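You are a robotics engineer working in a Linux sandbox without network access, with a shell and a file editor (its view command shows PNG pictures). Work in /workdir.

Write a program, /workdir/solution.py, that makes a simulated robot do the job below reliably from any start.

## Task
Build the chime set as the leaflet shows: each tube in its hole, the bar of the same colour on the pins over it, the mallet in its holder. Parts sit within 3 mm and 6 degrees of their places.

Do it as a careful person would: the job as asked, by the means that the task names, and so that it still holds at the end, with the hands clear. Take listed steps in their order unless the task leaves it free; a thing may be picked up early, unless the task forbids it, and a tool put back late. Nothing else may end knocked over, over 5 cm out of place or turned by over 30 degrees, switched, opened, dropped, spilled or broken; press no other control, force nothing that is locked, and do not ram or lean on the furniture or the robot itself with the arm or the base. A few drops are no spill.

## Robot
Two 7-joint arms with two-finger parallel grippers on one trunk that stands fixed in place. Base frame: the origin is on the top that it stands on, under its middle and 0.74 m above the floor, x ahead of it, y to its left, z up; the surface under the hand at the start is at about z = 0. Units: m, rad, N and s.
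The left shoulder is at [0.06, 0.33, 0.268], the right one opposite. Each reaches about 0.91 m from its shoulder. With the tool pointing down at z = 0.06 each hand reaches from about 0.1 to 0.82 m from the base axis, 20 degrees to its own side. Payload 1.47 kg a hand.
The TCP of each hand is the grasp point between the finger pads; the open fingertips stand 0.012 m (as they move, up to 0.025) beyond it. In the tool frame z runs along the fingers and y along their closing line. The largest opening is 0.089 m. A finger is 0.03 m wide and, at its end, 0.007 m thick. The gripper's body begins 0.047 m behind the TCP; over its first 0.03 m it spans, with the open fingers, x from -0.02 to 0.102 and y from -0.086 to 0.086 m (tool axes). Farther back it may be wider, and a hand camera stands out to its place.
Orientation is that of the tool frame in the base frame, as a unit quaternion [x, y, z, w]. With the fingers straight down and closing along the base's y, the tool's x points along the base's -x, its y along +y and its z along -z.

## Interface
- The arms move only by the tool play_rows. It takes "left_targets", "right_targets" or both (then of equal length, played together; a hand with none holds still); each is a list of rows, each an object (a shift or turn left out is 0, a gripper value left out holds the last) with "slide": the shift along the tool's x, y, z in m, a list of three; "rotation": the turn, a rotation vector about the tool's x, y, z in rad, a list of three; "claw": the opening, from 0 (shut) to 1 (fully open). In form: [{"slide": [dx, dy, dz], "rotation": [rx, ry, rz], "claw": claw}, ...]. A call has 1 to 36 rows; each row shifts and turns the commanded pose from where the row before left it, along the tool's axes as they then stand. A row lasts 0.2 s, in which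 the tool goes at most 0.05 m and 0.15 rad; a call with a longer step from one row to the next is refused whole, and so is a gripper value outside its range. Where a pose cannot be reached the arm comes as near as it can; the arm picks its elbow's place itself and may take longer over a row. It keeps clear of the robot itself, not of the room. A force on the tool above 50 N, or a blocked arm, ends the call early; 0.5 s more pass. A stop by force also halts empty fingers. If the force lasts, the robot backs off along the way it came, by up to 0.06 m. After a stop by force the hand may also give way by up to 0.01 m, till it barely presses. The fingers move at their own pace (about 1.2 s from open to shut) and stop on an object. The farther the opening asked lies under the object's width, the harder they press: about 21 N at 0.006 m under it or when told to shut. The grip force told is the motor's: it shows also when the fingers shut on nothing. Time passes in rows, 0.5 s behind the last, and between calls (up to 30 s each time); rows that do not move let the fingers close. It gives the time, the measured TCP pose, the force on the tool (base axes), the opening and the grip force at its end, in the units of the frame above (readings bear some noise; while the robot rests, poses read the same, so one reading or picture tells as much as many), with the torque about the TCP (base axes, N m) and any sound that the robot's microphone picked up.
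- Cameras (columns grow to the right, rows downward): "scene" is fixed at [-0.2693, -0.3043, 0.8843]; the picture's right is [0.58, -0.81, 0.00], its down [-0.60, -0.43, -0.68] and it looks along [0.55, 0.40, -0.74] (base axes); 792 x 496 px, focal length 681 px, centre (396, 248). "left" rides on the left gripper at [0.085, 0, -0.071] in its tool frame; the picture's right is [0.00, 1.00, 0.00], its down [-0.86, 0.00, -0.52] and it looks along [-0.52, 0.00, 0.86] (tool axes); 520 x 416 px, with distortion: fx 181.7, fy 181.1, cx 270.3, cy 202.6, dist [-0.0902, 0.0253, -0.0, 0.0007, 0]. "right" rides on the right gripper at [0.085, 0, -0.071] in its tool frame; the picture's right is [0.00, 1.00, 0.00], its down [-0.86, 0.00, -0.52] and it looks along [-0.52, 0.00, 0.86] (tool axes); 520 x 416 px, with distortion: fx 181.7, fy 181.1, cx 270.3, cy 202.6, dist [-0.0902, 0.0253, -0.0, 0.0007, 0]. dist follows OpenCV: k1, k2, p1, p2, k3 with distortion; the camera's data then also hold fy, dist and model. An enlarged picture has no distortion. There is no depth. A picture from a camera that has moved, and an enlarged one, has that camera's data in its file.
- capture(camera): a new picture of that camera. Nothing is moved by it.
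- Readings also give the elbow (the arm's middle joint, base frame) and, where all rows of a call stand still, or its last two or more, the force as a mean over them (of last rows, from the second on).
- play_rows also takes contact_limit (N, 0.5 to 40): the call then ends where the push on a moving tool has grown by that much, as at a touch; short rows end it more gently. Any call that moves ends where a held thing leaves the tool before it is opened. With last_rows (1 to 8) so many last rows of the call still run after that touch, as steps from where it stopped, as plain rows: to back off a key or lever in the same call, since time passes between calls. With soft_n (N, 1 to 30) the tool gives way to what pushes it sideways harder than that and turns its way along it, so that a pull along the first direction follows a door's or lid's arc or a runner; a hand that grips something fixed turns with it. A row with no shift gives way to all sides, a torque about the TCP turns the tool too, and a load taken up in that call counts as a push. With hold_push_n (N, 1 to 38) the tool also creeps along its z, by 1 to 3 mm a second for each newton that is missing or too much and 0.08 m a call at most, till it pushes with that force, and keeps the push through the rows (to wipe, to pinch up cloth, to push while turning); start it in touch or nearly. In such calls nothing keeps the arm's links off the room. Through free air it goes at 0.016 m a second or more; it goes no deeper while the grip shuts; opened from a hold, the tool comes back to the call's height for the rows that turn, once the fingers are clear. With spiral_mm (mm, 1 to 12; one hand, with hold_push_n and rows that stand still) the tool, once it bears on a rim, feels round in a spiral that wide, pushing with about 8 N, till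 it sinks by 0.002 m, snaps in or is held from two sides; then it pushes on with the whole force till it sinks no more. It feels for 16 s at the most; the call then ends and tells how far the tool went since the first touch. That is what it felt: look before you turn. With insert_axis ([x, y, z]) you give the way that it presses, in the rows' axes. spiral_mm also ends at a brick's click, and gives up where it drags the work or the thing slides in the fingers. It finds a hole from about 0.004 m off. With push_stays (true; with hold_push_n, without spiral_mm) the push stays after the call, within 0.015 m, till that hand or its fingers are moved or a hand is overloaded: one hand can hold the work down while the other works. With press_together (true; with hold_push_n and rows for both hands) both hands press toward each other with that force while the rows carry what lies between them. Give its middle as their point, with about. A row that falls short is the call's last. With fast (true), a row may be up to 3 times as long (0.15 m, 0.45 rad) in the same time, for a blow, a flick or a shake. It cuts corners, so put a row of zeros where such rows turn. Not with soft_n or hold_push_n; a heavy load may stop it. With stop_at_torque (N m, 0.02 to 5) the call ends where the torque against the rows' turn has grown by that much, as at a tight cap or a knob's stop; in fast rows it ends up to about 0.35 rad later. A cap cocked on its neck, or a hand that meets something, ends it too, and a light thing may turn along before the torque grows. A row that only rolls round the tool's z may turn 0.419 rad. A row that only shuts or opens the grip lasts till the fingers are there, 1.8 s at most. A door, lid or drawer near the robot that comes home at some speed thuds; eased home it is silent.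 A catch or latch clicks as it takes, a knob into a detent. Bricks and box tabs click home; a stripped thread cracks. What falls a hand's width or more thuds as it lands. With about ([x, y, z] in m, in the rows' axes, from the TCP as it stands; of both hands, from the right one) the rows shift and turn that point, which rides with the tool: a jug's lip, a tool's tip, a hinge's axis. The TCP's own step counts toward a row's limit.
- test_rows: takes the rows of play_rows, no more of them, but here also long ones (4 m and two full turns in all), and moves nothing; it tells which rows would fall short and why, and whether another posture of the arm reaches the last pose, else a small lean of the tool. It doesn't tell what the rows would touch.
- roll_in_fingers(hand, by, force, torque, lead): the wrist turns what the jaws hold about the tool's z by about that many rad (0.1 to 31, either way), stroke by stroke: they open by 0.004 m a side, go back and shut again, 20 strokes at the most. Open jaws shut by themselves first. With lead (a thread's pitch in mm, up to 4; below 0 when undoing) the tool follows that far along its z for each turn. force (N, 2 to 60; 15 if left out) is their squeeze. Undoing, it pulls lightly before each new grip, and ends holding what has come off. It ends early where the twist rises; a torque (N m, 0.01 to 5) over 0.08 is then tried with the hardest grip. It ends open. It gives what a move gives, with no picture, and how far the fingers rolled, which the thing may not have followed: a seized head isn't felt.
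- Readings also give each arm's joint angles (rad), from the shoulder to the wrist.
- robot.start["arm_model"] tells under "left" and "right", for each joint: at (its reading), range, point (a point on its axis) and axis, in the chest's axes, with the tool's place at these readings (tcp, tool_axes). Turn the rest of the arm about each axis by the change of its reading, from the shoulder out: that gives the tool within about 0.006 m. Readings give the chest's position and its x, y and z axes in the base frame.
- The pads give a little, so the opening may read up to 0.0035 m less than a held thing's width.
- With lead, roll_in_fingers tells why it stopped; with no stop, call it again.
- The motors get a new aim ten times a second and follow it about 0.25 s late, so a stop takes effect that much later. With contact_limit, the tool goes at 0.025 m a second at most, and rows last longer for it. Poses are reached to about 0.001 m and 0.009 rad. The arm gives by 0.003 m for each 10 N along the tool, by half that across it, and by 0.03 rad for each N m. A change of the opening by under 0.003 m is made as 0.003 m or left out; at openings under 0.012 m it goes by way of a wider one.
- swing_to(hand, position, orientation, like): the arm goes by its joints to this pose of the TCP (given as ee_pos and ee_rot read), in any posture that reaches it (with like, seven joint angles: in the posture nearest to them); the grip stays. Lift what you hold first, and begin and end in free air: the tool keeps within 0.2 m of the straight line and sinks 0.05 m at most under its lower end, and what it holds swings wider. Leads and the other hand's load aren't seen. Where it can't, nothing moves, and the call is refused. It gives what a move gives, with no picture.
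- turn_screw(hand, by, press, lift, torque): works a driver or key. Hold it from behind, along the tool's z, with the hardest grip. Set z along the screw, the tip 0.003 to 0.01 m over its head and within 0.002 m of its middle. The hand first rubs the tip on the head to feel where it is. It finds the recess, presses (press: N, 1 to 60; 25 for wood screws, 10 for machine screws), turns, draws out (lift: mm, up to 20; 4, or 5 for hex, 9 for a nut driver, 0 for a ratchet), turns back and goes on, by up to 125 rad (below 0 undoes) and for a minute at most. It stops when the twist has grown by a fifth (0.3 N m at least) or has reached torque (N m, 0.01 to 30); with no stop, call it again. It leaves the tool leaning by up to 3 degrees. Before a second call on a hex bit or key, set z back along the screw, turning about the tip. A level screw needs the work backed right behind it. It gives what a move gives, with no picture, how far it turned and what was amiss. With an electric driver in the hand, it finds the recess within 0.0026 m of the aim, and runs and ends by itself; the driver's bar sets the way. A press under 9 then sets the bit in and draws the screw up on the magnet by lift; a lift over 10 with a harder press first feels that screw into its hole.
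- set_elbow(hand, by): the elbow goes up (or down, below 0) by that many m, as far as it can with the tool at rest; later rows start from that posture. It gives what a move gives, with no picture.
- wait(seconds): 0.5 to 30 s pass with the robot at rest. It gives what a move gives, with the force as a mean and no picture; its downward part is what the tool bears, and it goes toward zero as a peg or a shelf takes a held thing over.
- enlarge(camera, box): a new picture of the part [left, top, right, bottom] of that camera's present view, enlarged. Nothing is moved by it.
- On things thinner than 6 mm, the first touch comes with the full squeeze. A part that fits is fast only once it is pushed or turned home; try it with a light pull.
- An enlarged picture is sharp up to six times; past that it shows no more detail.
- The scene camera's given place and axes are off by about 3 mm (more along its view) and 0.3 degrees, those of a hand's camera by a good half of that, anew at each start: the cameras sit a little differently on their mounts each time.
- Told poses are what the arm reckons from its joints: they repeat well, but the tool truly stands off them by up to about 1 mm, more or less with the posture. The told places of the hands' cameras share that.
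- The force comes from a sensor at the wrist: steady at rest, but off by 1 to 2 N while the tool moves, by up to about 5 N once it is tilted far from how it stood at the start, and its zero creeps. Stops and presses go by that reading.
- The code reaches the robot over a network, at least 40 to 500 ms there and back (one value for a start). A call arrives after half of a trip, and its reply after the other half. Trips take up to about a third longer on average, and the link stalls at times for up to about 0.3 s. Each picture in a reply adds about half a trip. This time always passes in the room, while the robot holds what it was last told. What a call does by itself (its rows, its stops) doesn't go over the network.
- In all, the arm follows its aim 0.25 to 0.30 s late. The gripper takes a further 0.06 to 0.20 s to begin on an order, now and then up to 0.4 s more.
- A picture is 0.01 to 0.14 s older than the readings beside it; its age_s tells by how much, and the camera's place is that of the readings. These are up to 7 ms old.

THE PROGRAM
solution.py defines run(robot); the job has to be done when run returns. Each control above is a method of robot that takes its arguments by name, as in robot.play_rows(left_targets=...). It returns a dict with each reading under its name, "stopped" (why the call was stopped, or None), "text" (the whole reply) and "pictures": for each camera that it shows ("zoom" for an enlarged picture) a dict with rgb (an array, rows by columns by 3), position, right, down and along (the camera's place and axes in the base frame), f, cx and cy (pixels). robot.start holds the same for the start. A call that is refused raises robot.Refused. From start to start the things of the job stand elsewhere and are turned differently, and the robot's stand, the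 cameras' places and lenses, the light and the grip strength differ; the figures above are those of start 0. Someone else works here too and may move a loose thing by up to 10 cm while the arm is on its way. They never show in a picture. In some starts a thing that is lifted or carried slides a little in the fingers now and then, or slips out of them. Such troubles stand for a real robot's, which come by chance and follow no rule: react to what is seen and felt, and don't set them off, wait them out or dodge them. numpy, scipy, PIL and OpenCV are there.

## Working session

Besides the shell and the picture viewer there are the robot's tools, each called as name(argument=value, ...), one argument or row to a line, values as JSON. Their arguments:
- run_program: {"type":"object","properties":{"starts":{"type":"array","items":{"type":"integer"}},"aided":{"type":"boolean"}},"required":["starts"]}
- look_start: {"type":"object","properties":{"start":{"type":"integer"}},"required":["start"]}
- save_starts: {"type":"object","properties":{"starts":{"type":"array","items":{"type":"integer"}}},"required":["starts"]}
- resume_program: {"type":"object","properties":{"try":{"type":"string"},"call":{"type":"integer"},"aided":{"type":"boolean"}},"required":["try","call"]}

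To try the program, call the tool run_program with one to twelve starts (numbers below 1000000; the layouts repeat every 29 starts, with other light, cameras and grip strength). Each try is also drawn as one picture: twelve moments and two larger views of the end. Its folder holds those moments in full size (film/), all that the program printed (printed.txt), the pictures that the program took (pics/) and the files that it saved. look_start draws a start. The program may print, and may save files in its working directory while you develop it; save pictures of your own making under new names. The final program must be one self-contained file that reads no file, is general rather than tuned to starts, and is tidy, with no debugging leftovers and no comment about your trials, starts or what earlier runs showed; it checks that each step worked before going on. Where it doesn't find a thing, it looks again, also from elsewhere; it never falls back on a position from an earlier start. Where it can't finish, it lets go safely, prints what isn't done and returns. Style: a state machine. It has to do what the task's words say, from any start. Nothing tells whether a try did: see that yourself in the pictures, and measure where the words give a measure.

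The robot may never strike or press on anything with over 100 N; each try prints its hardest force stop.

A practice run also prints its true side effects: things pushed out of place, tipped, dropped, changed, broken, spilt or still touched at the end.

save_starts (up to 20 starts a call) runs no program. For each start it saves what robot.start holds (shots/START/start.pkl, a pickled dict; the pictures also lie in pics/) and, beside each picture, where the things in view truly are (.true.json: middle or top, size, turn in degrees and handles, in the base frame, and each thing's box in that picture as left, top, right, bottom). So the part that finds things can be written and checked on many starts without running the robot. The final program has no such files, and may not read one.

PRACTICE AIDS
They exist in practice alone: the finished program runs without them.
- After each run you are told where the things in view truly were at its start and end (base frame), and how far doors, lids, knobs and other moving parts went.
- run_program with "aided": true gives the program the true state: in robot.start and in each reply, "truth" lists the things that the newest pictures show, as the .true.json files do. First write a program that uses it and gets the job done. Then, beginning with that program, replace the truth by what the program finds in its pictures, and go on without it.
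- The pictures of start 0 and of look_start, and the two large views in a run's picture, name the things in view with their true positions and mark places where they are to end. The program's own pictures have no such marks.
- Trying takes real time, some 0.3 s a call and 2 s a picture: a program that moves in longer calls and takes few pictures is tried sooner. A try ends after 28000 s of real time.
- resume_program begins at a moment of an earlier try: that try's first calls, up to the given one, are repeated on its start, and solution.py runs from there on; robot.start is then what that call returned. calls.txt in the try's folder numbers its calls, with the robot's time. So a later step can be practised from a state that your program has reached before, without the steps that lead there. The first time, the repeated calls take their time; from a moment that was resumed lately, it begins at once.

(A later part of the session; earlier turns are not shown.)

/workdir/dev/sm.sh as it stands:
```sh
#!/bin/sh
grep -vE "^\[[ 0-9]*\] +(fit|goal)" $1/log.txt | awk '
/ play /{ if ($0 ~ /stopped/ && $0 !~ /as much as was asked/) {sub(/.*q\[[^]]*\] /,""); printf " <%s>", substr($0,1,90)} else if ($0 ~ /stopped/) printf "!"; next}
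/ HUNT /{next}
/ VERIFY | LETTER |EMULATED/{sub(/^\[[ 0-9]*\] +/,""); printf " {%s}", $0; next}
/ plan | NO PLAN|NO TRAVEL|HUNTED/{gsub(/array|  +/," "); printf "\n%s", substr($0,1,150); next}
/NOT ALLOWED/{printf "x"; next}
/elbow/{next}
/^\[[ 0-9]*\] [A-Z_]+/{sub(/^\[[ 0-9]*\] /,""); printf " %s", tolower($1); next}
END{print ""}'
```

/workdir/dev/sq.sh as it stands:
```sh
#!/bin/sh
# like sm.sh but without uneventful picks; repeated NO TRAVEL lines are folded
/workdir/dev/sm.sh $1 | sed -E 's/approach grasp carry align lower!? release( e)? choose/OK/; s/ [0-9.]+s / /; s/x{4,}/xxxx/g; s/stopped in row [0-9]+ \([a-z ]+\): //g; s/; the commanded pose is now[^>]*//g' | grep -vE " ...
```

run_program(
  starts=[138,112,113,114,115,116,117,118,119,120,121,122],
)

```text
start 138: the program ran to its end; ended at 582 s after 395 calls; force stops 0; side effects: none; picture: runs/030_start138/film.png
truly, at the start (base frame, m): resonator tube middle [0.229, -0.108, 0.05], turned 8.0 degrees; chime bar middle [0.285, 0.407, 0.025], turned -90.0 degrees; resonator tube middle [0.335, -0.07, 0.045], turned -90.0 degrees; chime bar middle [0.285, 0.319, 0.025], turned -90.0 degrees; resonator tube middle [0.25, -0.263, 0.041], turned -4.0 degrees; chime bar middle [0.285, 0.495, 0.025], turned -90.0 degrees; resonator tube middle [0.299, -0.134, 0.036], turned 87.0 degrees; chime bar middle [0.285, 0.363, 0.025], turned -90.0 degrees; resonator tube middle [0.409, -0.116, 0.014], turned 138.0 degrees; chime bar middle [0.285, 0.451, 0.025], turned -90.0 degrees; chime mallet middle [0.34, -0.22, 0.101], turned -90.0 degrees; sliding door middle [0.54, 0.119, 0.301], slid to 0.97 (shut 0.0, open 0.97); chime set leaflet middle [0.456, 0.13, 0.149], turned -90.0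 degrees; chime frame middle [0.285, 0.127, 0.064], turned -90.0 degrees; chime work board middle [0.285, 0.13, 0.026], turned -90.0 degrees
truly, at the end (base frame, m): resonator tube middle [0.285, 0.229, 0.061], turned -19.0 degrees; chime bar middle [0.285, 0.228, 0.107], turned -90.0 degrees; resonator tube middle [0.285, 0.183, 0.065], turned -139.0 degrees; chime bar middle [0.284, 0.183, 0.107], turned -90.0 degrees; resonator tube middle [0.286, 0.138, 0.069], turned -33.0 degrees; chime bar middle [0.285, 0.138, 0.107], turned -90.0 degrees; resonator tube middle [0.285, 0.093, 0.074], turned 34.0 degrees; chime bar middle [0.285, 0.093, 0.107], turned -90.0 degrees; resonator tube middle [0.285, 0.049, 0.077], turned 175.0 degrees; chime bar middle [0.285, 0.048, 0.107], turned -90.0 degrees; chime mallet middle [0.337, -0.012, 0.146], turned -106.0 degrees; chime frame middle [0.285, 0.127, 0.064], turned -90.0 degrees; sliding door middle [0.54, 0.119, 0.301], slid to 0.97 (shut 0.0, open 0.97); chime set leaflet middle [0.456, 0.13, 0.149], turned -90.0 degrees
truly, parts that move: sliding door slides from 0 (shut) to 970 (open) mm: 970 at the start, 970 to 970 on the way, 970 at the end
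The chime set is built.

start 112: the program ran to its end; ended at 948 s after 724 calls; force stops 0; side effects: none; picture: runs/030_start112/film.png
truly, at the start (base frame, m): resonator tube middle [0.235, -0.13, 0.05], turned -90.0 degrees; chime bar middle [0.285, 0.407, 0.025], turned -90.0 degrees; resonator tube middle [0.335, -0.07, 0.045], turned -90.0 degrees; chime bar middle [0.285, 0.319, 0.025], turned -90.0 degrees; resonator tube middle [0.156, -0.251, 0.014], turned -92.0 degrees; chime bar middle [0.285, 0.495, 0.025], turned -90.0 degrees; resonator tube middle [0.16, 0.221, 0.014], turned -136.0 degrees; chime bar middle [0.285, 0.363, 0.025], turned -90.0 degrees; resonator tube middle [0.373, -0.166, 0.033], turned -14.0 degrees; chime bar middle [0.285, 0.451, 0.025], turned -90.0 degrees; chime mallet middle [0.34, -0.22, 0.101], turned -90.0 degrees; sliding door middle [0.54, 0.119, 0.301], slid to 0.97 (shut 0.0, open 0.97); chime set leaflet middle [0.456, 0.13, 0.149], turned -90.0 degrees; chime frame middle [0.285, 0.127, 0.064], turned -90.0 degrees; chime work board middle [0.285, 0.13, 0.026], turned -90.0 degrees
truly, at the end (base frame, m): resonator tube middle [0.286, 0.229, 0.061], turned -139.0 degrees; chime bar middle [0.285, 0.228, 0.107], turned -90.0 degrees; resonator tube middle [0.285, 0.183, 0.065], turned -137.0 degrees; chime bar middle [0.285, 0.183, 0.107], turned -90.0 degrees; resonator tube middle [0.286, 0.138, 0.069], turned -90.0 degrees; chime bar middle [0.286, 0.138, 0.107], turned -90.0 degrees; resonator tube middle [0.286, 0.093, 0.074], turned 54.0 degrees; chime bar middle [0.286, 0.093, 0.107], turned -90.0 degrees; resonator tube middle [0.286, 0.048, 0.077], turned -34.0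 degrees; chime bar middle [0.286, 0.048, 0.107], turned -90.0 degrees; chime mallet middle [0.335, -0.01, 0.146], turned -105.0 degrees; chime frame middle [0.285, 0.127, 0.064], turned -90.0 degrees; sliding door middle [0.54, 0.119, 0.301], slid to 0.97 (shut 0.0, open 0.97); chime set leaflet middle [0.456, 0.13, 0.149], turned -90.0 degrees
truly, parts that move: sliding door slides from 0 (shut) to 970 (open) mm: 970 at the start, 970 to 970 on the way, 970 at the end
The chime set is built.

start 113: the program ran to its end; ended at 545 s after 306 calls; force stops 0; side effects: none; picture: runs/030_start113/film.png
truly, at the start (base frame, m): resonator tube middle [0.103, -0.133, 0.038], turned -138.0 degrees; chime bar middle [0.235, 0.407, 0.025], turned -90.0 degrees; resonator tube middle [0.269, -0.068, 0.045], turned -82.0 degrees; chime bar middle [0.235, 0.319, 0.025], turned -90.0 degrees; resonator tube middle [0.207, -0.303, 0.029], turned -41.0 degrees; chime bar middle [0.235, 0.495, 0.025], turned -90.0 degrees; resonator tube middle [0.12, -0.027, 0.024], turned -54.0 degrees; chime bar middle [0.235, 0.363, 0.025], turned -90.0 degrees; resonator tube middle [0.224, -0.119, 0.033], turned -95.0 degrees; chime bar middle [0.235, 0.451, 0.025], turned -90.0 degrees; chime mallet middle [0.29, -0.22, 0.101], turned -90.0 degrees; sliding door middle [0.49, 0.119, 0.301], slid to 0.97 (shut 0.0, open 0.97); chime set leaflet middle [0.406, 0.13, 0.149], turned -90.0 degrees; chime frame middle [0.235, 0.127, 0.064], turned -90.0 degrees; chime work board middle [0.235, 0.13, 0.026], turned -90.0 degrees
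truly, at the end (base frame, m): resonator tube middle [0.236, 0.228, 0.061], turned -172.0 degrees; chime bar middle [0.235, 0.228, 0.107], turned -90.0 degrees; resonator tube middle [0.235, 0.184, 0.065], turned -126.0 degrees; chime bar middle [0.235, 0.183, 0.107], turned -90.0 degrees; resonator tube middle [0.234, 0.139, 0.069], turned -39.0 degrees; chime bar middle [0.235, 0.138, 0.107], turned -90.0 degrees; resonator tube middle [0.235, 0.092, 0.074], turned -84.0 degrees; chime bar middle [0.235, 0.093, 0.107], turned -90.0 degrees; resonator tube middle [0.234, 0.048, 0.077], turned -147.0 degrees; chime bar middle [0.236, 0.048, 0.107], turned -90.0 degrees; chime mallet middle [0.284, -0.009, 0.146], turned 161.0 degrees; sliding door middle [0.49, 0.119, 0.301], slid to 0.97 (shut 0.0, open 0.97); chime set leaflet middle [0.406, 0.13, 0.149], turned -90.0 degrees; chime frame middle [0.235, 0.127, 0.064], turned -90.0 degrees
truly, parts that move: sliding door slides from 0 (shut) to 970 (open) mm: 970 at the start, 970 to 970 on the way, 970 at the end
The chime set is built.

start 114: the program ran to its end; ended at 580 s after 402 calls; force stops 0; side effects: none; picture: runs/030_start114/film.png
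truly, at the start (base frame, m): resonator tube middle [0.142, -0.109, 0.038], turned 24.0 degrees; chime bar middle [0.285, 0.407, 0.025], turned -90.0 degrees; resonator tube middle [0.34, -0.058, 0.045], turned -24.0 degrees; chime bar middle [0.285, 0.319, 0.025], turned -90.0 degrees; resonator tube middle [0.159, -0.246, 0.029], turned -93.0 degrees; chime bar middle [0.285, 0.495, 0.025], turned -90.0 degrees; resonator tube middle [0.42, -0.114, 0.014], turned 97.0 degrees; chime bar middle [0.285, 0.363, 0.025], turned -90.0 degrees; resonator tube middle [0.375, -0.173, 0.033], turned -90.0 degrees; chime bar middle [0.285, 0.451, 0.025], turned -90.0 degrees; chime mallet middle [0.34, -0.22, 0.101], turned -90.0 degrees; sliding door middle [0.54, 0.119, 0.301], slid to 0.97 (shut 0.0, open 0.97); chime set leaflet middle [0.456, 0.13, 0.149], turned -90.0 degrees; chime frame middle [0.285, 0.127, 0.064], turned -90.0 degrees; chime work board middle [0.285, 0.13, 0.026], turned -90.0 degrees
truly, at the end (base frame, m): resonator tube middle [0.285, 0.228, 0.061], turned -6.0 degrees; chime bar middle [0.285, 0.228, 0.107], turned -90.0 degrees; resonator tube middle [0.285, 0.184, 0.065], turned -100.0 degrees; chime bar middle [0.285, 0.182, 0.107], turned -90.0 degrees; resonator tube middle [0.286, 0.139, 0.069], turned -156.0 degrees; chime bar middle [0.285, 0.137, 0.107], turned -90.0 degrees; resonator tube middle [0.286, 0.092, 0.074], turned 55.0 degrees; chime bar middle [0.285, 0.094, 0.107], turned -90.0 degrees; resonator tube middle [0.285, 0.047, 0.077], turned -106.0 degrees; chime bar middle [0.285, 0.048, 0.107], turned -90.0 degrees; chime mallet middle [0.335, -0.011, 0.146], turned -137.0 degrees; chime frame middle [0.285, 0.127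, 0.064], turned -90.0 degrees; sliding door middle [0.54, 0.119, 0.301], slid to 0.97 (shut 0.0, open 0.97); chime set leaflet middle [0.456, 0.13, 0.149], turned -90.0 degrees
truly, parts that move: sliding door slides from 0 (shut) to 970 (open) mm: 970 at the start, 970 to 970 on the way, 970 at the end
The chime set is built.

start 115: the program ran to its end; ended at 450 s after 338 calls; force stops 0; side effects: none; picture: runs/030_start115/film.png
truly, at the start (base frame, m): resonator tube middle [0.204, -0.058, 0.05], turned -73.0 degrees; chime bar middle [0.285, 0.457, 0.025], turned -90.0 degrees; resonator tube middle [0.36, -0.021, 0.045], turned 89.0 degrees; chime bar middle [0.285, 0.369, 0.025], turned -90.0 degrees; resonator tube middle [0.188, -0.151, 0.041], turned 28.0 degrees; chime bar middle [0.285, 0.545, 0.025], turned -90.0 degrees; resonator tube middle [0.433, -0.202, 0.014], turned -100.0 degrees; chime bar middle [0.285, 0.413, 0.025], turned -90.0 degrees; resonator tube middle [0.371, -0.117, 0.033], turned -59.0 degrees; chime bar middle [0.285, 0.501, 0.025], turned -90.0 degrees; chime mallet middle [0.34, -0.17, 0.101], turned -90.0 degrees; sliding door middle [0.54, 0.169, 0.301], slid to 0.97 (shut 0.0, open 0.97); chime set leaflet middle [0.456, 0.18, 0.149], turned -90.0 degrees; chime frame middle [0.285, 0.177, 0.064], turned -90.0 degrees; chime work board middle [0.285, 0.18, 0.026], turned -90.0 degrees
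truly, at the end (base frame, m): resonator tube middle [0.285, 0.278, 0.061], turned -118.0 degrees; chime bar middle [0.285, 0.278, 0.107], turned -90.0 degrees; resonator tube middle [0.286, 0.232, 0.065], turned 34.0 degrees; chime bar middle [0.285, 0.233, 0.107], turned -90.0 degrees; resonator tube middle [0.285, 0.189, 0.069], turned -22.0 degrees; chime bar middle [0.285, 0.188, 0.107], turned -90.0 degrees; resonator tube middle [0.286, 0.144, 0.074], turned -107.0 degrees; chime bar middle [0.286, 0.143, 0.107], turned -90.0 degrees; resonator tube middle [0.286, 0.097, 0.077], turned -70.0 degrees; chime bar middle [0.285, 0.098, 0.107], turned -90.0 degrees; chime mallet middle [0.335, 0.039, 0.146], turned -120.0 degrees; chime frame middle [0.285, 0.177, 0.064], turned -90.0 degrees; sliding door middle [0.54, 0.169, 0.301], slid to 0.97 (shut 0.0, open 0.97); chime set leaflet middle [0.456, 0.18, 0.149], turned -90.0 degrees; chime work board middle [0.285, 0.18, 0.026], turned -90.0 degrees
truly, parts that move: sliding door slides from 0 (shut) to 970 (open) mm: 970 at the start, 970 to 970 on the way, 970 at the end
The chime set is built.

start 116: the program ran to its end; ended at 466 s after 331 calls; force stops 0; side effects: none; picture: runs/030_start116/film.png
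truly, at the start (base frame, m): resonator tube middle [0.208, -0.071, 0.05], turned 141.0 degrees; chime bar middle [0.285, 0.457, 0.025], turned -90.0 degrees; resonator tube middle [0.352, -0.027, 0.045], turned -29.0 degrees; chime bar middle [0.285, 0.369, 0.025], turned -90.0 degrees; resonator tube middle [0.279, -0.126, 0.041], turned -46.0 degrees; chime bar middle [0.285, 0.545, 0.025], turned -90.0 degrees; resonator tube middle [0.168, -0.013, 0.024], turned -28.0 degrees; chime bar middle [0.285, 0.413, 0.025], turned -90.0 degrees; resonator tube middle [0.419, -0.12, 0.014], turned 78.0 degrees; chime bar middle [0.285, 0.501, 0.025], turned -90.0 degrees; chime mallet middle [0.34, -0.17, 0.101], turned -90.0 degrees; sliding door middle [0.54, 0.169, 0.301], slid to 0.97 (shut 0.0, open 0.97); chime set leaflet middle [0.456, 0.18, 0.149], turned -90.0 degrees; chime frame middle [0.285, 0.177, 0.064], turned -90.0 degrees; chime work board middle [0.285, 0.18, 0.026], turned -90.0 degrees
truly, at the end (base frame, m): resonator tube middle [0.285, 0.278, 0.061], turned 124.0 degrees; chime bar middle [0.285, 0.278, 0.107], turned -90.0 degrees; resonator tube middle [0.286, 0.234, 0.065], turned -88.0 degrees; chime bar middle [0.285, 0.232, 0.107], turned -90.0 degrees; resonator tube middle [0.285, 0.188, 0.069], turned -27.0 degrees; chime bar middle [0.285, 0.188, 0.107], turned -90.0 degrees; resonator tube middle [0.286, 0.144, 0.074], turned -110.0 degrees; chime bar middle [0.285, 0.143, 0.107], turned -90.0 degrees; resonator tube middle [0.285, 0.099, 0.077], turned -6.0 degrees; chime bar middle [0.285, 0.098, 0.107], turned -90.0 degrees; chime mallet middle [0.334, 0.041, 0.146], turned -120.0 degrees; chime frame middle [0.285, 0.177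, 0.064], turned -90.0 degrees; sliding door middle [0.54, 0.169, 0.301], slid to 0.97 (shut 0.0, open 0.97); chime set leaflet middle [0.456, 0.18, 0.149], turned -90.0 degrees; chime work board middle [0.285, 0.18, 0.026], turned -90.0 degrees
truly, parts that move: sliding door slides from 0 (shut) to 970 (open) mm: 970 at the start, 970 to 970 on the way, 970 at the end
The chime set is built.

start 117: the program ran to its end; ended at 393 s after 289 calls; force stops 0; side effects: none; picture: runs/030_start117/film.png
truly, at the start (base frame, m): resonator tube middle [0.17, -0.12, 0.05], turned -152.0 degrees; chime bar middle [0.235, 0.407, 0.025], turned -90.0 degrees; resonator tube middle [0.285, -0.07, 0.045], turned -90.0 degrees; chime bar middle [0.235, 0.319, 0.025], turned -90.0 degrees; resonator tube middle [0.15, -0.238, 0.041], turned 135.0 degrees; chime bar middle [0.235, 0.495, 0.025], turned -90.0 degrees; resonator tube middle [0.324, -0.126, 0.036], turned -127.0 degrees; chime bar middle [0.235, 0.363, 0.025], turned -90.0 degrees; resonator tube middle [0.233, -0.121, 0.033], turned -88.0 degrees; chime bar middle [0.235, 0.451, 0.025], turned -90.0 degrees; chime mallet middle [0.29, -0.22, 0.101], turned -90.0 degrees; sliding door middle [0.49, 0.119, 0.301], slid to 0.97 (shut 0.0, open 0.97); chime set leaflet middle [0.406, 0.13, 0.149], turned -90.0 degrees; chime frame middle [0.235, 0.127, 0.064], turned -90.0 degrees; chime work board middle [0.235, 0.13, 0.026], turned -90.0 degrees
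truly, at the end (base frame, m): resonator tube middle [0.234, 0.228, 0.061], turned 132.0 degrees; chime bar middle [0.235, 0.228, 0.107], turned -90.0 degrees; resonator tube middle [0.235, 0.184, 0.065], turned -135.0 degrees; chime bar middle [0.235, 0.183, 0.107], turned -90.0 degrees; resonator tube middle [0.236, 0.138, 0.069], turned 105.0 degrees; chime bar middle [0.235, 0.138, 0.107], turned -90.0 degrees; resonator tube middle [0.235, 0.093, 0.074], turned -67.0 degrees; chime bar middle [0.236, 0.092, 0.107], turned -90.0 degrees; resonator tube middle [0.236, 0.049, 0.077], turned -133.0 degrees; chime bar middle [0.235, 0.048, 0.107], turned -90.0 degrees; chime mallet middle [0.286, -0.011, 0.146], turned -120.0 degrees; sliding door middle [0.49, 0.119, 0.301], slid to 0.97 (shut 0.0, open 0.97); chime set leaflet middle [0.406, 0.13, 0.149], turned -90.0 degrees; chime frame middle [0.235, 0.127, 0.064], turned -90.0 degrees
truly, parts that move: sliding door slides from 0 (shut) to 970 (open) mm: 970 at the start, 970 to 970 on the way, 970 at the end
The chime set is built.

start 118: the program ran to its end; ended at 645 s after 435 calls; force stops 0; side effects: none; picture: runs/030_start118/film.png
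truly, at the start (base frame, m): resonator tube middle [0.149, -0.1, 0.05], turned -90.0 degrees; chime bar middle [0.235, 0.407, 0.025], turned -90.0 degrees; resonator tube middle [0.285, -0.07, 0.045], turned -90.0 degrees; chime bar middle [0.235, 0.319, 0.025], turned -90.0 degrees; resonator tube middle [0.12, -0.23, 0.029], turned 123.0 degrees; chime bar middle [0.235, 0.495, 0.025], turned -90.0 degrees; resonator tube middle [0.238, -0.055, 0.036], turned -174.0 degrees; chime bar middle [0.235, 0.363, 0.025], turned -90.0 degrees; resonator tube middle [0.087, -0.03, 0.014], turned 83.0 degrees; chime bar middle [0.235, 0.451, 0.025], turned -90.0 degrees; chime mallet middle [0.29, -0.22, 0.101], turned -90.0 degrees; sliding door middle [0.49, 0.119, 0.301], slid to 0.97 (shut 0.0, open 0.97); chime set leaflet middle [0.406, 0.13, 0.149], turned -90.0 degrees; chime frame middle [0.235, 0.127, 0.064], turned -90.0 degrees; chime work board middle [0.235, 0.13, 0.026], turned -90.0 degrees
truly, at the end (base frame, m): resonator tube middle [0.235, 0.228, 0.061], turned -160.0 degrees; chime bar middle [0.235, 0.228, 0.107], turned -90.0 degrees; resonator tube middle [0.235, 0.182, 0.065], turned -137.0 degrees; chime bar middle [0.234, 0.183, 0.107], turned -90.0 degrees; resonator tube middle [0.235, 0.138, 0.069], turned 79.0 degrees; chime bar middle [0.235, 0.138, 0.107], turned -90.0 degrees; resonator tube middle [0.235, 0.093, 0.074], turned 173.0 degrees; chime bar middle [0.234, 0.094, 0.107], turned -90.0 degrees; resonator tube middle [0.236, 0.048, 0.077], turned -127.0 degrees; chime bar middle [0.235, 0.049, 0.107], turned -90.0 degrees; chime mallet middle [0.285, -0.011, 0.146], turned -163.0 degrees; sliding door middle [0.49, 0.119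, 0.301], slid to 0.97 (shut 0.0, open 0.97); chime set leaflet middle [0.406, 0.13, 0.149], turned -90.0 degrees; chime frame middle [0.235, 0.127, 0.064], turned -90.0 degrees
truly, parts that move: sliding door slides from 0 (shut) to 970 (open) mm: 970 at the start, 970 to 970 on the way, 970 at the end
The chime set is built.

start 119: the program ran to its end; ended at 442 s after 283 calls; force stops 0; side effects: none; picture: runs/030_start119/film.png
truly, at the start (base frame, m): resonator tube middle [0.136, -0.131, 0.05], turned 110.0 degrees; chime bar middle [0.235, 0.407, 0.025], turned -90.0 degrees; resonator tube middle [0.299, -0.093, 0.045], turned 150.0 degrees; chime bar middle [0.235, 0.319, 0.025], turned -90.0 degrees; resonator tube middle [0.241, -0.256, 0.041], turned -131.0 degrees; chime bar middle [0.235, 0.495, 0.025], turned -90.0 degrees; resonator tube middle [0.206, -0.124, 0.036], turned 41.0 degrees; chime bar middle [0.235, 0.363, 0.025], turned -90.0 degrees; resonator tube middle [0.144, -0.074, 0.033], turned -156.0 degrees; chime bar middle [0.235, 0.451, 0.025], turned -90.0 degrees; chime mallet middle [0.29, -0.22, 0.101], turned -90.0 degrees; sliding door middle [0.49, 0.119, 0.301], slid to 0.97 (shut 0.0, open 0.97); chime set leaflet middle [0.406, 0.13, 0.149], turned -90.0 degrees; chime frame middle [0.235, 0.127, 0.064], turned -90.0 degrees; chime work board middle [0.235, 0.13, 0.026], turned -90.0 degrees
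truly, at the end (base frame, m): resonator tube middle [0.235, 0.228, 0.061], turned 53.0 degrees; chime bar middle [0.235, 0.228, 0.107], turned -90.0 degrees; resonator tube middle [0.235, 0.183, 0.065], turned 91.0 degrees; chime bar middle [0.234, 0.182, 0.107], turned -90.0 degrees; resonator tube middle [0.235, 0.138, 0.069], turned -117.0 degrees; chime bar middle [0.235, 0.137, 0.107], turned -90.0 degrees; resonator tube middle [0.235, 0.093, 0.074], turned -4.0 degrees; chime bar middle [0.235, 0.093, 0.107], turned -90.0 degrees; resonator tube middle [0.236, 0.048, 0.077], turned 130.0 degrees; chime bar middle [0.234, 0.048, 0.107], turned -90.0 degrees; chime mallet middle [0.285, -0.009, 0.146], turned -120.0 degrees; sliding door middle [0.49, 0.119, 0.301], slid to 0.97 (shut 0.0, open 0.97); chime set leaflet middle [0.406, 0.13, 0.149], turned -90.0 degrees; chime frame middle [0.235, 0.127, 0.064], turned -90.0 degrees
truly, parts that move: sliding door slides from 0 (shut) to 970 (open) mm: 970 at the start, 970 to 970 on the way, 970 at the end
The chime set is built.

start 120: the program ran to its end; ended at 604 s after 387 calls; force stops 0; side effects: none; picture: runs/030_start120/film.png
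truly, at the start (base frame, m): resonator tube middle [0.235, -0.08, 0.05], turned -90.0 degrees; chime bar middle [0.285, 0.457, 0.025], turned -90.0 degrees; resonator tube middle [0.303, -0.018, 0.045], turned -111.0 degrees; chime bar middle [0.285, 0.369, 0.025], turned -90.0 degrees; resonator tube middle [0.299, -0.231, 0.029], turned -125.0 degrees; chime bar middle [0.285, 0.545, 0.025], turned -90.0 degrees; resonator tube middle [0.159, 0.12, 0.014], turned -104.0 degrees; chime bar middle [0.285, 0.413, 0.025], turned -90.0 degrees; resonator tube middle [0.147, -0.056, 0.014], turned 88.0 degrees; chime bar middle [0.285, 0.501, 0.025], turned -90.0 degrees; chime mallet middle [0.34, -0.17, 0.101], turned -90.0 degrees; sliding door middle [0.54, 0.169, 0.301], slid to 0.97 (shut 0.0, open 0.97); chime set leaflet middle [0.456, 0.18, 0.149], turned -90.0 degrees; chime frame middle [0.285, 0.177, 0.064], turned -90.0 degrees; chime work board middle [0.285, 0.18, 0.026], turned -90.0 degrees
truly, at the end (base frame, m): resonator tube middle [0.286, 0.277, 0.061], turned -153.0 degrees; chime bar middle [0.285, 0.278, 0.107], turned -90.0 degrees; resonator tube middle [0.285, 0.233, 0.065], turned -171.0 degrees; chime bar middle [0.285, 0.232, 0.107], turned -90.0 degrees; resonator tube middle [0.285, 0.189, 0.069], turned -137.0 degrees; chime bar middle [0.285, 0.187, 0.107], turned -90.0 degrees; resonator tube middle [0.285, 0.144, 0.074], turned -5.0 degrees; chime bar middle [0.285, 0.143, 0.107], turned -90.0 degrees; resonator tube middle [0.285, 0.097, 0.077], turned 39.0 degrees; chime bar middle [0.285, 0.098, 0.107], turned -90.0 degrees; chime mallet middle [0.337, 0.039, 0.146], turned -120.0 degrees; chime frame middle [0.285,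 0.177, 0.064], turned -90.0 degrees; sliding door middle [0.54, 0.169, 0.301], slid to 0.97 (shut 0.0, open 0.97); chime set leaflet middle [0.456, 0.18, 0.149], turned -90.0 degrees; chime work board middle [0.285, 0.18, 0.026], turned -90.0 degrees
truly, parts that move: sliding door slides from 0 (shut) to 970 (open) mm: 970 at the start, 970 to 970 on the way, 970 at the end
The chime set is built.

start 121: the program ran to its end; ended at 406 s after 284 calls; force stops 0; side effects: none; picture: runs/030_start121/film.png
truly, at the start (base frame, m): resonator tube middle [0.139, -0.104, 0.038], turned 75.0 degrees; chime bar middle [0.285, 0.407, 0.025], turned -90.0 degrees; resonator tube middle [0.362, -0.065, 0.045], turned -175.0 degrees; chime bar middle [0.285, 0.319, 0.025], turned -90.0 degrees; resonator tube middle [0.278, -0.213, 0.041], turned 111.0 degrees; chime bar middle [0.285, 0.495, 0.025], turned -90.0 degrees; resonator tube middle [0.194, -0.084, 0.036], turned 146.0 degrees; chime bar middle [0.285, 0.363, 0.025], turned -90.0 degrees; resonator tube middle [0.351, -0.136, 0.033], turned -112.0 degrees; chime bar middle [0.285, 0.451, 0.025], turned -90.0 degrees; chime mallet middle [0.34, -0.22, 0.101], turned -90.0 degrees; sliding door middle [0.54, 0.119, 0.301], slid to 0.97 (shut 0.0, open 0.97); chime set leaflet middle [0.456, 0.13, 0.149], turned -90.0 degrees; chime frame middle [0.285, 0.127, 0.064], turned -90.0 degrees; chime work board middle [0.285, 0.13, 0.026], turned -90.0 degrees
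truly, at the end (base frame, m): resonator tube middle [0.285, 0.228, 0.061], turned 60.0 degrees; chime bar middle [0.285, 0.228, 0.107], turned -90.0 degrees; resonator tube middle [0.286, 0.184, 0.065], turned 125.0 degrees; chime bar middle [0.285, 0.182, 0.107], turned -90.0 degrees; resonator tube middle [0.285, 0.138, 0.069], turned 78.0 degrees; chime bar middle [0.285, 0.138, 0.107], turned -90.0 degrees; resonator tube middle [0.286, 0.093, 0.074], turned 83.0 degrees; chime bar middle [0.285, 0.093, 0.107], turned -90.0 degrees; resonator tube middle [0.285, 0.048, 0.077], turned -125.0 degrees; chime bar middle [0.285, 0.048, 0.107], turned -90.0 degrees; chime mallet middle [0.337, -0.01, 0.146], turned -105.0 degrees; chime frame middle [0.285, 0.127, 0.064], turned -90.0 degrees; sliding door middle [0.54, 0.119, 0.301], slid to 0.97 (shut 0.0, open 0.97); chime set leaflet middle [0.456, 0.13, 0.149], turned -90.0 degrees
truly, parts that move: sliding door slides from 0 (shut) to 970 (open) mm: 970 at the start, 970 to 970 on the way, 970 at the end
The chime set is built.

start 122: the program ran to its end; ended at 503 s after 380 calls; force stops 0; side effects: none; picture: runs/030_start122/film.png
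truly, at the start (base frame, m): resonator tube middle [0.235, -0.13, 0.05], turned -90.0 degrees; chime bar middle [0.285, 0.407, 0.025], turned -90.0 degrees; resonator tube middle [0.362, -0.071, 0.045], turned 73.0 degrees; chime bar middle [0.285, 0.319, 0.025], turned -90.0 degrees; resonator tube middle [0.219, -0.241, 0.041], turned -125.0 degrees; chime bar middle [0.285, 0.495, 0.025], turned -90.0 degrees; resonator tube middle [0.372, -0.125, 0.036], turned 174.0 degrees; chime bar middle [0.285, 0.363, 0.025], turned -90.0 degrees; resonator tube middle [0.421, -0.203, 0.014], turned 113.0 degrees; chime bar middle [0.285, 0.451, 0.025], turned -90.0 degrees; chime mallet middle [0.34, -0.22, 0.101], turned -90.0 degrees; sliding door middle [0.54, 0.119, 0.301], slid to 0.97 (shut 0.0, open 0.97); chime set leaflet middle [0.458, 0.137, 0.149], turned -90.0 degrees; chime frame middle [0.285, 0.127, 0.064], turned -90.0 degrees; chime work board middle [0.285, 0.13, 0.026], turned -90.0 degrees
truly, at the end (base frame, m): resonator tube middle [0.285, 0.228, 0.061], turned -92.0 degrees; chime bar middle [0.285, 0.228, 0.107], turned -90.0 degrees; resonator tube middle [0.285, 0.183, 0.065], turned 11.0 degrees; chime bar middle [0.285, 0.183, 0.107], turned -90.0 degrees; resonator tube middle [0.285, 0.137, 0.069], turned -157.0 degrees; chime bar middle [0.285, 0.138, 0.107], turned -90.0 degrees; resonator tube middle [0.285, 0.093, 0.074], turned 158.0 degrees; chime bar middle [0.285, 0.094, 0.107], turned -90.0 degrees; resonator tube middle [0.285, 0.048, 0.077], turned -146.0 degrees; chime bar middle [0.285, 0.048, 0.107], turned -90.0 degrees; chime mallet middle [0.335, -0.012, 0.146], turned -149.0 degrees; chime frame middle [0.285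, 0.127, 0.064], turned -90.0 degrees; chime set leaflet middle [0.458, 0.137, 0.149], turned -90.0 degrees; sliding door middle [0.54, 0.119, 0.301], slid to 0.97 (shut 0.0, open 0.97)
truly, parts that move: sliding door slides from 0 (shut) to 970 (open) mm: 970 at the start, 970 to 970 on the way, 970 at the end
The chime set is built.
```

```bash
cd /workdir; for k in 138 112 113 114 115 116 117 118 119 120 121 122; do echo == $k; dev/sq.sh runs/030_start$k | grep -v "no easy plan" | grep -vE "mallet right seat.*lower nestle release choose check finish" | sed -E 's/approach grasp carry align lower nestle release choose/OK/' | cut -c1-220 | tail -n +2 | head -20; done
```

```text
== 138
[ 291 191] plan blue tube right lay down at[ 399.1 -123.6 34.4] [36 2 7] w25/37 c3.1 m12 approach grasp carry align align align align align align align align align align align align align align align align align align al
[ 464 280] HUNTED blue tube [ -73.6 -282.7 28.5] z[ -0.6 -57.1 4.8] yaw0.7 [] [] choosexx
[ 474 280] plan blue tube right stand up at[ 209.9 -142.2 44.4] [-96 32 -9] w30/42 c1.7 m12 approach grasp carry align carry align carry align lower! release choose
== 112
[ 193 137] plan blue tube right seat at[ 371.8 -165.8 65. ] [-165 0 0] w30/42 c0.1 m12 approach grasp carry align lower! align lower release choosexxxx
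[ 353 192] plan green tube left lay down at[166.9 207.2 31.7] [-43 4 15] w25/37 c2.4 m12 OK
[ 409 246] plan green tube left stand up at[ 210.7 -150.7 44.2] [ 89 -34 0] w30/42 c1.2 m12 OK
[ 759 318] NO PLAN yellow tube [ 125.3 -250.5 15.9] z[-57.2 -0.2 3.2] yaw0.2 106.9sxxxx
[ 902 318] NO PLAN to rescue yellow tube {VERIFY v46 n4 yellow tube q0.87 1}
[ 976 462] HUNTED yellow tube [-158.7 -388.7 15.9] z[-57.2 -0. 3.3] yaw0.0 [] [] choosexxxx
[1077 486] plan yellow tube left lay down at[ 137. -249.7 32.1] [ 0 33 0] w30/42 c1.2 m12 approach grasp carry align align carry align lower release recover {VERIFY v59 n4 yellow tube q0.85 1}
[1199 618] HUNTED yellow tube [ -64. -256.7 27.8] z[ 3. 57.1 3.4] yaw-3.0 [] [] choosex
[1208 639] plan yellow tube left stand up at[ 219.9 -119.3 44.2] [87 27 0] w30/42 c0.9 m12 approach grasp carryxxx align carry align lower! release choosexxxx
== 113
[ 615 452] plan mallet right seat at[ 289.3 -219.3 186.2] [-150 0 0] w24/36 c0.0 m12 OK
== 114
[ 290 192] plan green tube right lay down at[ 401.6 -116.3 32.4] [-175 12 0] w25/37 c2.4 m12 OKxxxx
[ 354 232] plan green tube left stand up at[ 212.8 -150.4 44.3] [ 94 -26 -8] w30/42 c1.5 m12 OK
[ 652 440] plan mallet right seat at[ 338.9 -220.6 186.2] [-165 0 0] w24/36 c0.0 m12 OK check recover {VERIFY v75 n4 mallet q0.95 2}
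[ 834 535] HUNTED mallet [ 54.1 -146.1 222.2] z[ 1.9 0.8 57.3] yaw32.3 [] [] choose
== 115
[ 275 168] plan green tube right lay down at[ 431. -203. 30.5] [ 84 -11 -4] w48/60 c1.7 m12 OKxx
[ 363 224] plan green tube left stand up at[212.1 -97.9 44.4] [ 89 -26 0] w30/42 c0.9 m12 OK
== 116
[ 275 176] plan blue tube right lay down at[ 433.3 -122. 32.7] [-11 -5 0] w30/42 c0.2 m12 OKxx
[ 330 211] plan blue tube right stand up at[217.6 -97. 44.2] [-96 32 -9] w30/42 c1.7 m12 OK
== 117
== 118
[ 579 177] plan blue tube right lay down at[ 77.6 -31. 32.5] [ 5 27 0] w30/42 c1.4 m12 OK
[ 625 319] plan blue tube right stand up at[ 146.2 -126.8 44.5] [ 0 -26 0] w30/42 c0.9 m12 OKxx
[ 725 384] plan green bar left seat at[235.8 364.3 44.7] [180 0 0] w26/38 c1.7 m12 approach grasp carry <the held thing left the tool> recover {VERIFY v47 n4 green bar q0.87 1}
[ 813 431] HUNTED green bar [ -0.7 222.4 27.4] z[-0. -0.1 57.3] yaw165.4 [] [] choose
[1014 579] plan mallet right seat at[ 289.7 -219.9 186.2] [-165 0 0] w24/36 c0.0 m12 OK
== 119
== 120
[ 360 159] plan green tube left stand up at[132.8 127.7 37. ] [-16 -48 0] w30/42 c3.7 m12 approach choosexxxx
[ 444 225] plan green tube left stand up at[133.9 128.2 31.6] [-17 -41 0] w30/42 c1.4 m12 OK
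[ 581 326] plan blue tube right stand up at[128.5 -61.3 32.3] [ 7 -25 8] w30/42 c2.8 m12 OK
== 121
== 122
[ 295 187] plan blue tube right lay down at[ 408.3 -202.9 31.9] [-160 5 15] w25/37 c3.0 m12 OKxxxx
[ 363 231] plan blue tube left stand up at[ 213.8 -145.2 44.6] [ 90 -24 0] w30/42 c0.8 m12 OKxxxx
[ 688 434] plan mallet right seat at[ 340.6 -220.5 186.2] [-165 0 0] w24/36 c0.0 m12 OK
```

```bash
cd /workdir; grep -n -A32 "plan blue tube right lay down" runs/030_start138/log.txt | cut -c1-200; grep -n "put_aside\|PUT_ASIDE" -A14 runs/030_start138/log.txt | cut -c1-200 | head -20; echo; grep -n -A60 "state 4" runs/030_start112/log.txt | grep -v " play \| fit " | cut -c1-290 | head -40
```

```text
167:[ 291  191]   plan blue tube right lay down at[ 399.1 -123.6   34.4] [36  2  7] w25/37 c3.1 m12 30.9s
168-[ 291  191] APPROACH blue tube
169-[ 297  198]     play right n18  -> [ 406.9 -127.6   93.3] [35.2  2.6  7.2] gap38.5 F[ 0.2 -0.3  0. ] q[-0.1  0.   0.5  2.4  0.1  0.8  2.9] 
170-[ 299  198]     fit v33 blue tube q0.83 n60 [ 425.2 -101.6   16.3] z[46.9 32.6  4.8] yaw-50.4 d[1.1 1.3 0. ]
171-[ 299  198] GRASP blue tube
172-[ 300  200]     play right n2  -> [ 403.8 -125.4   63.2] [35.8  2.6  7.2] gap38.5 F[ 0.3 -0.3  0.2] q[-0.   0.1  0.5  2.4  0.1  0.7  2.9] 
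173-[ 302  202]     play right n6 6 -> [ 400.7 -122.6   37.5] [35.8  2.6  7.2] gap38.5 F[ 0.3  0.  -0.2] q[-0.   0.2  0.5  2.5  0.   0.6  3. ] 
174-[ 303  203]     play right n1 6 -> [ 401.  -122.6   34.6] [35.6  2.3  7.6] gap38.5 F[ 0.5 -0.2  0. ] q[-0.   0.2  0.5  2.5  0.1  0.6  3. ] 
175-[ 305  204]     play right n1  -> [ 400.8 -122.8   34.5] [35.7  2.3  7.6] gap24.8 F[0.1 0.  0.1] q[-0.   0.2  0.5  2.5  0.1  0.6  3. ] 
176-[ 308  206]     play right n4  -> [ 403.4 -124.4   71.9] [35.7  3.   7.5] gap24.8 F[-0.2 -0.5 -0.6] q[-0.   0.1  0.5  2.4  0.1  0.7  2.9] 
177-[ 308  206] CARRY blue tube
178-[ 324  217]     play right n45  -> [ 211.  -113.8   62.2] [-89.8   2.3   0. ] gap24.8 F[ 0.2 -0.5  0. ] q[ 0.9 -0.4  0.1  3.   0.1  0.5 -0.7] 
179-[ 324  217] ALIGN blue tube
180-[ 325  217]     fit v34 blue tube q0.00 n0 None 
181-[ 326  217] ALIGN blue tube
182-[ 327  217]     fit v35 blue tube q0.00 n0 None 
183-[ 328  217] ALIGN blue tube
184-[ 329  217]     fit v36 blue tube q0.00 n0 None 
185-[ 330  217] ALIGN blue tube
186-[ 331  217]     fit v37 blue tube q0.00 n0 None 
187-[ 332  217] ALIGN blue tube
188-[ 334  217]     fit v38 blue tube q0.00 n0 None 
189-[ 334  217] ALIGN blue tube
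190-[ 335  217]     fit v39 blue tube q0.00 n0 None 
191-[ 335  217] ALIGN blue tube
192-[ 337  217]     fit v40 blue tube q0.00 n0 None 
193-[ 337  217] ALIGN blue tube
194-[ 339  217]     fit v41 blue tube q0.00 n0 None 
195-[ 339  217] ALIGN blue tube
196-[ 340  217]     fit v42 blue tube q0.00 n0 None 
197-[ 340  217] ALIGN blue tube
198-[ 342  217]     fit v43 blue tube q0.00 n0 None 
199-[ 342  217] ALIGN blue tube
224:[ 363  217] PUT_ASIDE blue tube
225-[ 363  217] CARRY blue tube
226-[ 366  232]     play right n3  -> [ 211.  -114.    63.6] [-89.8   2.3   0. ] gap24.8 F[ 0.2 -0.2 -0.3] q[ 0.9 -0.4  0.1  3.   0.1  0.5 -0.7] 
227-[ 366  232] SET_DOWN blue tube
228-[ 370  235]     play right n32 4 -> [ 212.  -113.6   47.1] [-89.8   2.3   0. ] gap24.8 F[-0.1 -0.2  0.7] q[ 0.9 -0.3  0.1  3.   0.1  0.4 -0.7] stopped in row 10 (right hand): the force on the tool
229-[ 372  236]     play right n1  -> [ 212.  -113.7   47. ] [-89.8   2.3   0. ] gap33.5 F[ 0.1 -0.1  0. ] q[ 0.9 -0.3  0.1  3.   0.1  0.4 -0.7] 
230-[ 373  238]     play right n5  -> [ 211.9 -116.6  107.2] [-89.8   2.4   0. ] gap33.5 F[ 0.3  0.  -0.3] q[ 0.9 -0.6  0.1  3.   0.1  0.7 -0.7] 
231-[ 373  238] RECOVER blue tube
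232-[ 373  238]   HUNT blue tube [ 211.9 -116.6  107.2]
233-[ 376  240]     play right n8  -> [230.7 -66.5 299.6] [-90.3  -0.1  -0.1] gap33.5 F[ 0.4 -0.1 -0.4] q[ 0.8 -0.6  0.1  2.4  0.1  1.4 -0.6] 
234-[ 381  244]     play right n14  -> [272.2  -7.3 300.8] [179.8  -0.1   0. ] gap33.5 F[ 0.2 -0.4  0.1] q[ 0.5 -0.3  0.4  2.1  0.1  1.3  0.9] 
235-[ 385  248]     play right n10  -> [ 270.4 -227.5  300.3] [179.4  -0.   -0.1] gap33.5 F[ 0.1 -0.3  0. ] q[ 0.4 -0.9  0.   2.5  0.   1.5  0.5] 
236-[ 390  252]     play right n16  -> [ 231.4 -166.6  299.8] [89.7 -0.  -0.2] gap33.5 F[ 0.1  0.  -0.4] q[ 0.  -1.   0.5  2.5  0.4  1.6  1.9] 
237-[ 392  252]     fit v56 blue tube q0.24 n156 [284.2  47.5  89. ] z[ 4.  -5.6 56.9] yaw-0.2 d[ 1.5 -2.1 -9.6]
238-[ 413  252]     fit v56 blue tube q0.86 n310 [ 207.7 -142.9   28.5] z[ -0.9 -57.    6.1] yaw-95.8 

184:[ 399  246]   state 4
185-[ 409  246]   plan green tube left stand up at[ 210.7 -150.7   44.2] [ 89 -34   0] w30/42 c1.2 m12 9.6s
186-[ 409  246] APPROACH green tube
189-[ 413  253] GRASP green tube
195-[ 421  261] CARRY green tube
197-[ 427  265] ALIGN green tube
199-[ 428  265] LOWER green tube
200-[ 428  265]   goal stand up [ 248.9 -146.3   62.9] [90.2 49.9  0.2] rise 16 held [ 7.3 -0.1 13.2] z[ 43.8   0.1 -36.9] yaw99.9
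207-[ 439  272] RELEASE green tube
212-[ 445  277] CHOOSE green tube
213-[ 445  277]   state 5
214-[ 447  277]   plan green tube left seat at[ 248.2 -159.4   71. ] [105   0   0] w30/42 c0.0 m12 1.8s
215-[ 447  277] APPROACH green tube
218-[ 451  281] GRASP green tube
224-[ 461  289] CARRY green tube
226-[ 467  293] ALIGN green tube
229-[ 469  293] LOWER green tube
230-[ 469  293]   goal seat [284.3  93.9 115.5] [165.1   0.3   0.2] rise 46 held [ 0.6 -0.3 10.8] z[  0.3   0.2 -57.3] yaw120.0
235-[ 480  301] RELEASE green tube
241-[ 486  306] CHOOSE green tube
242-[ 486  306]   state 6
243-[ 499  306]     NOT ALLOWED left [ 190.8 -126.1   65.8] [  0 -60   0] left hand would fall short: row 2, 3, 4, 5, 6, 7, 8, 9, 11, 12, 13, 14 (row 2: the arm would meet the other arm; short by 0.064 m and 0.122 rad; another posture of the arm reaches the last pose)
244-[ 508  306]     NOT ALLOWED left [ 225.8 -126.    65.8] [  0 -60   0] left hand would fall short: row 2, 3, 4, 5, 6, 7, 8, 9, 11, 12, 13, 14 (row 2: the arm would meet the other arm; short by 0.064 m and 0.122 rad; another posture of the arm reaches the last pose)
```

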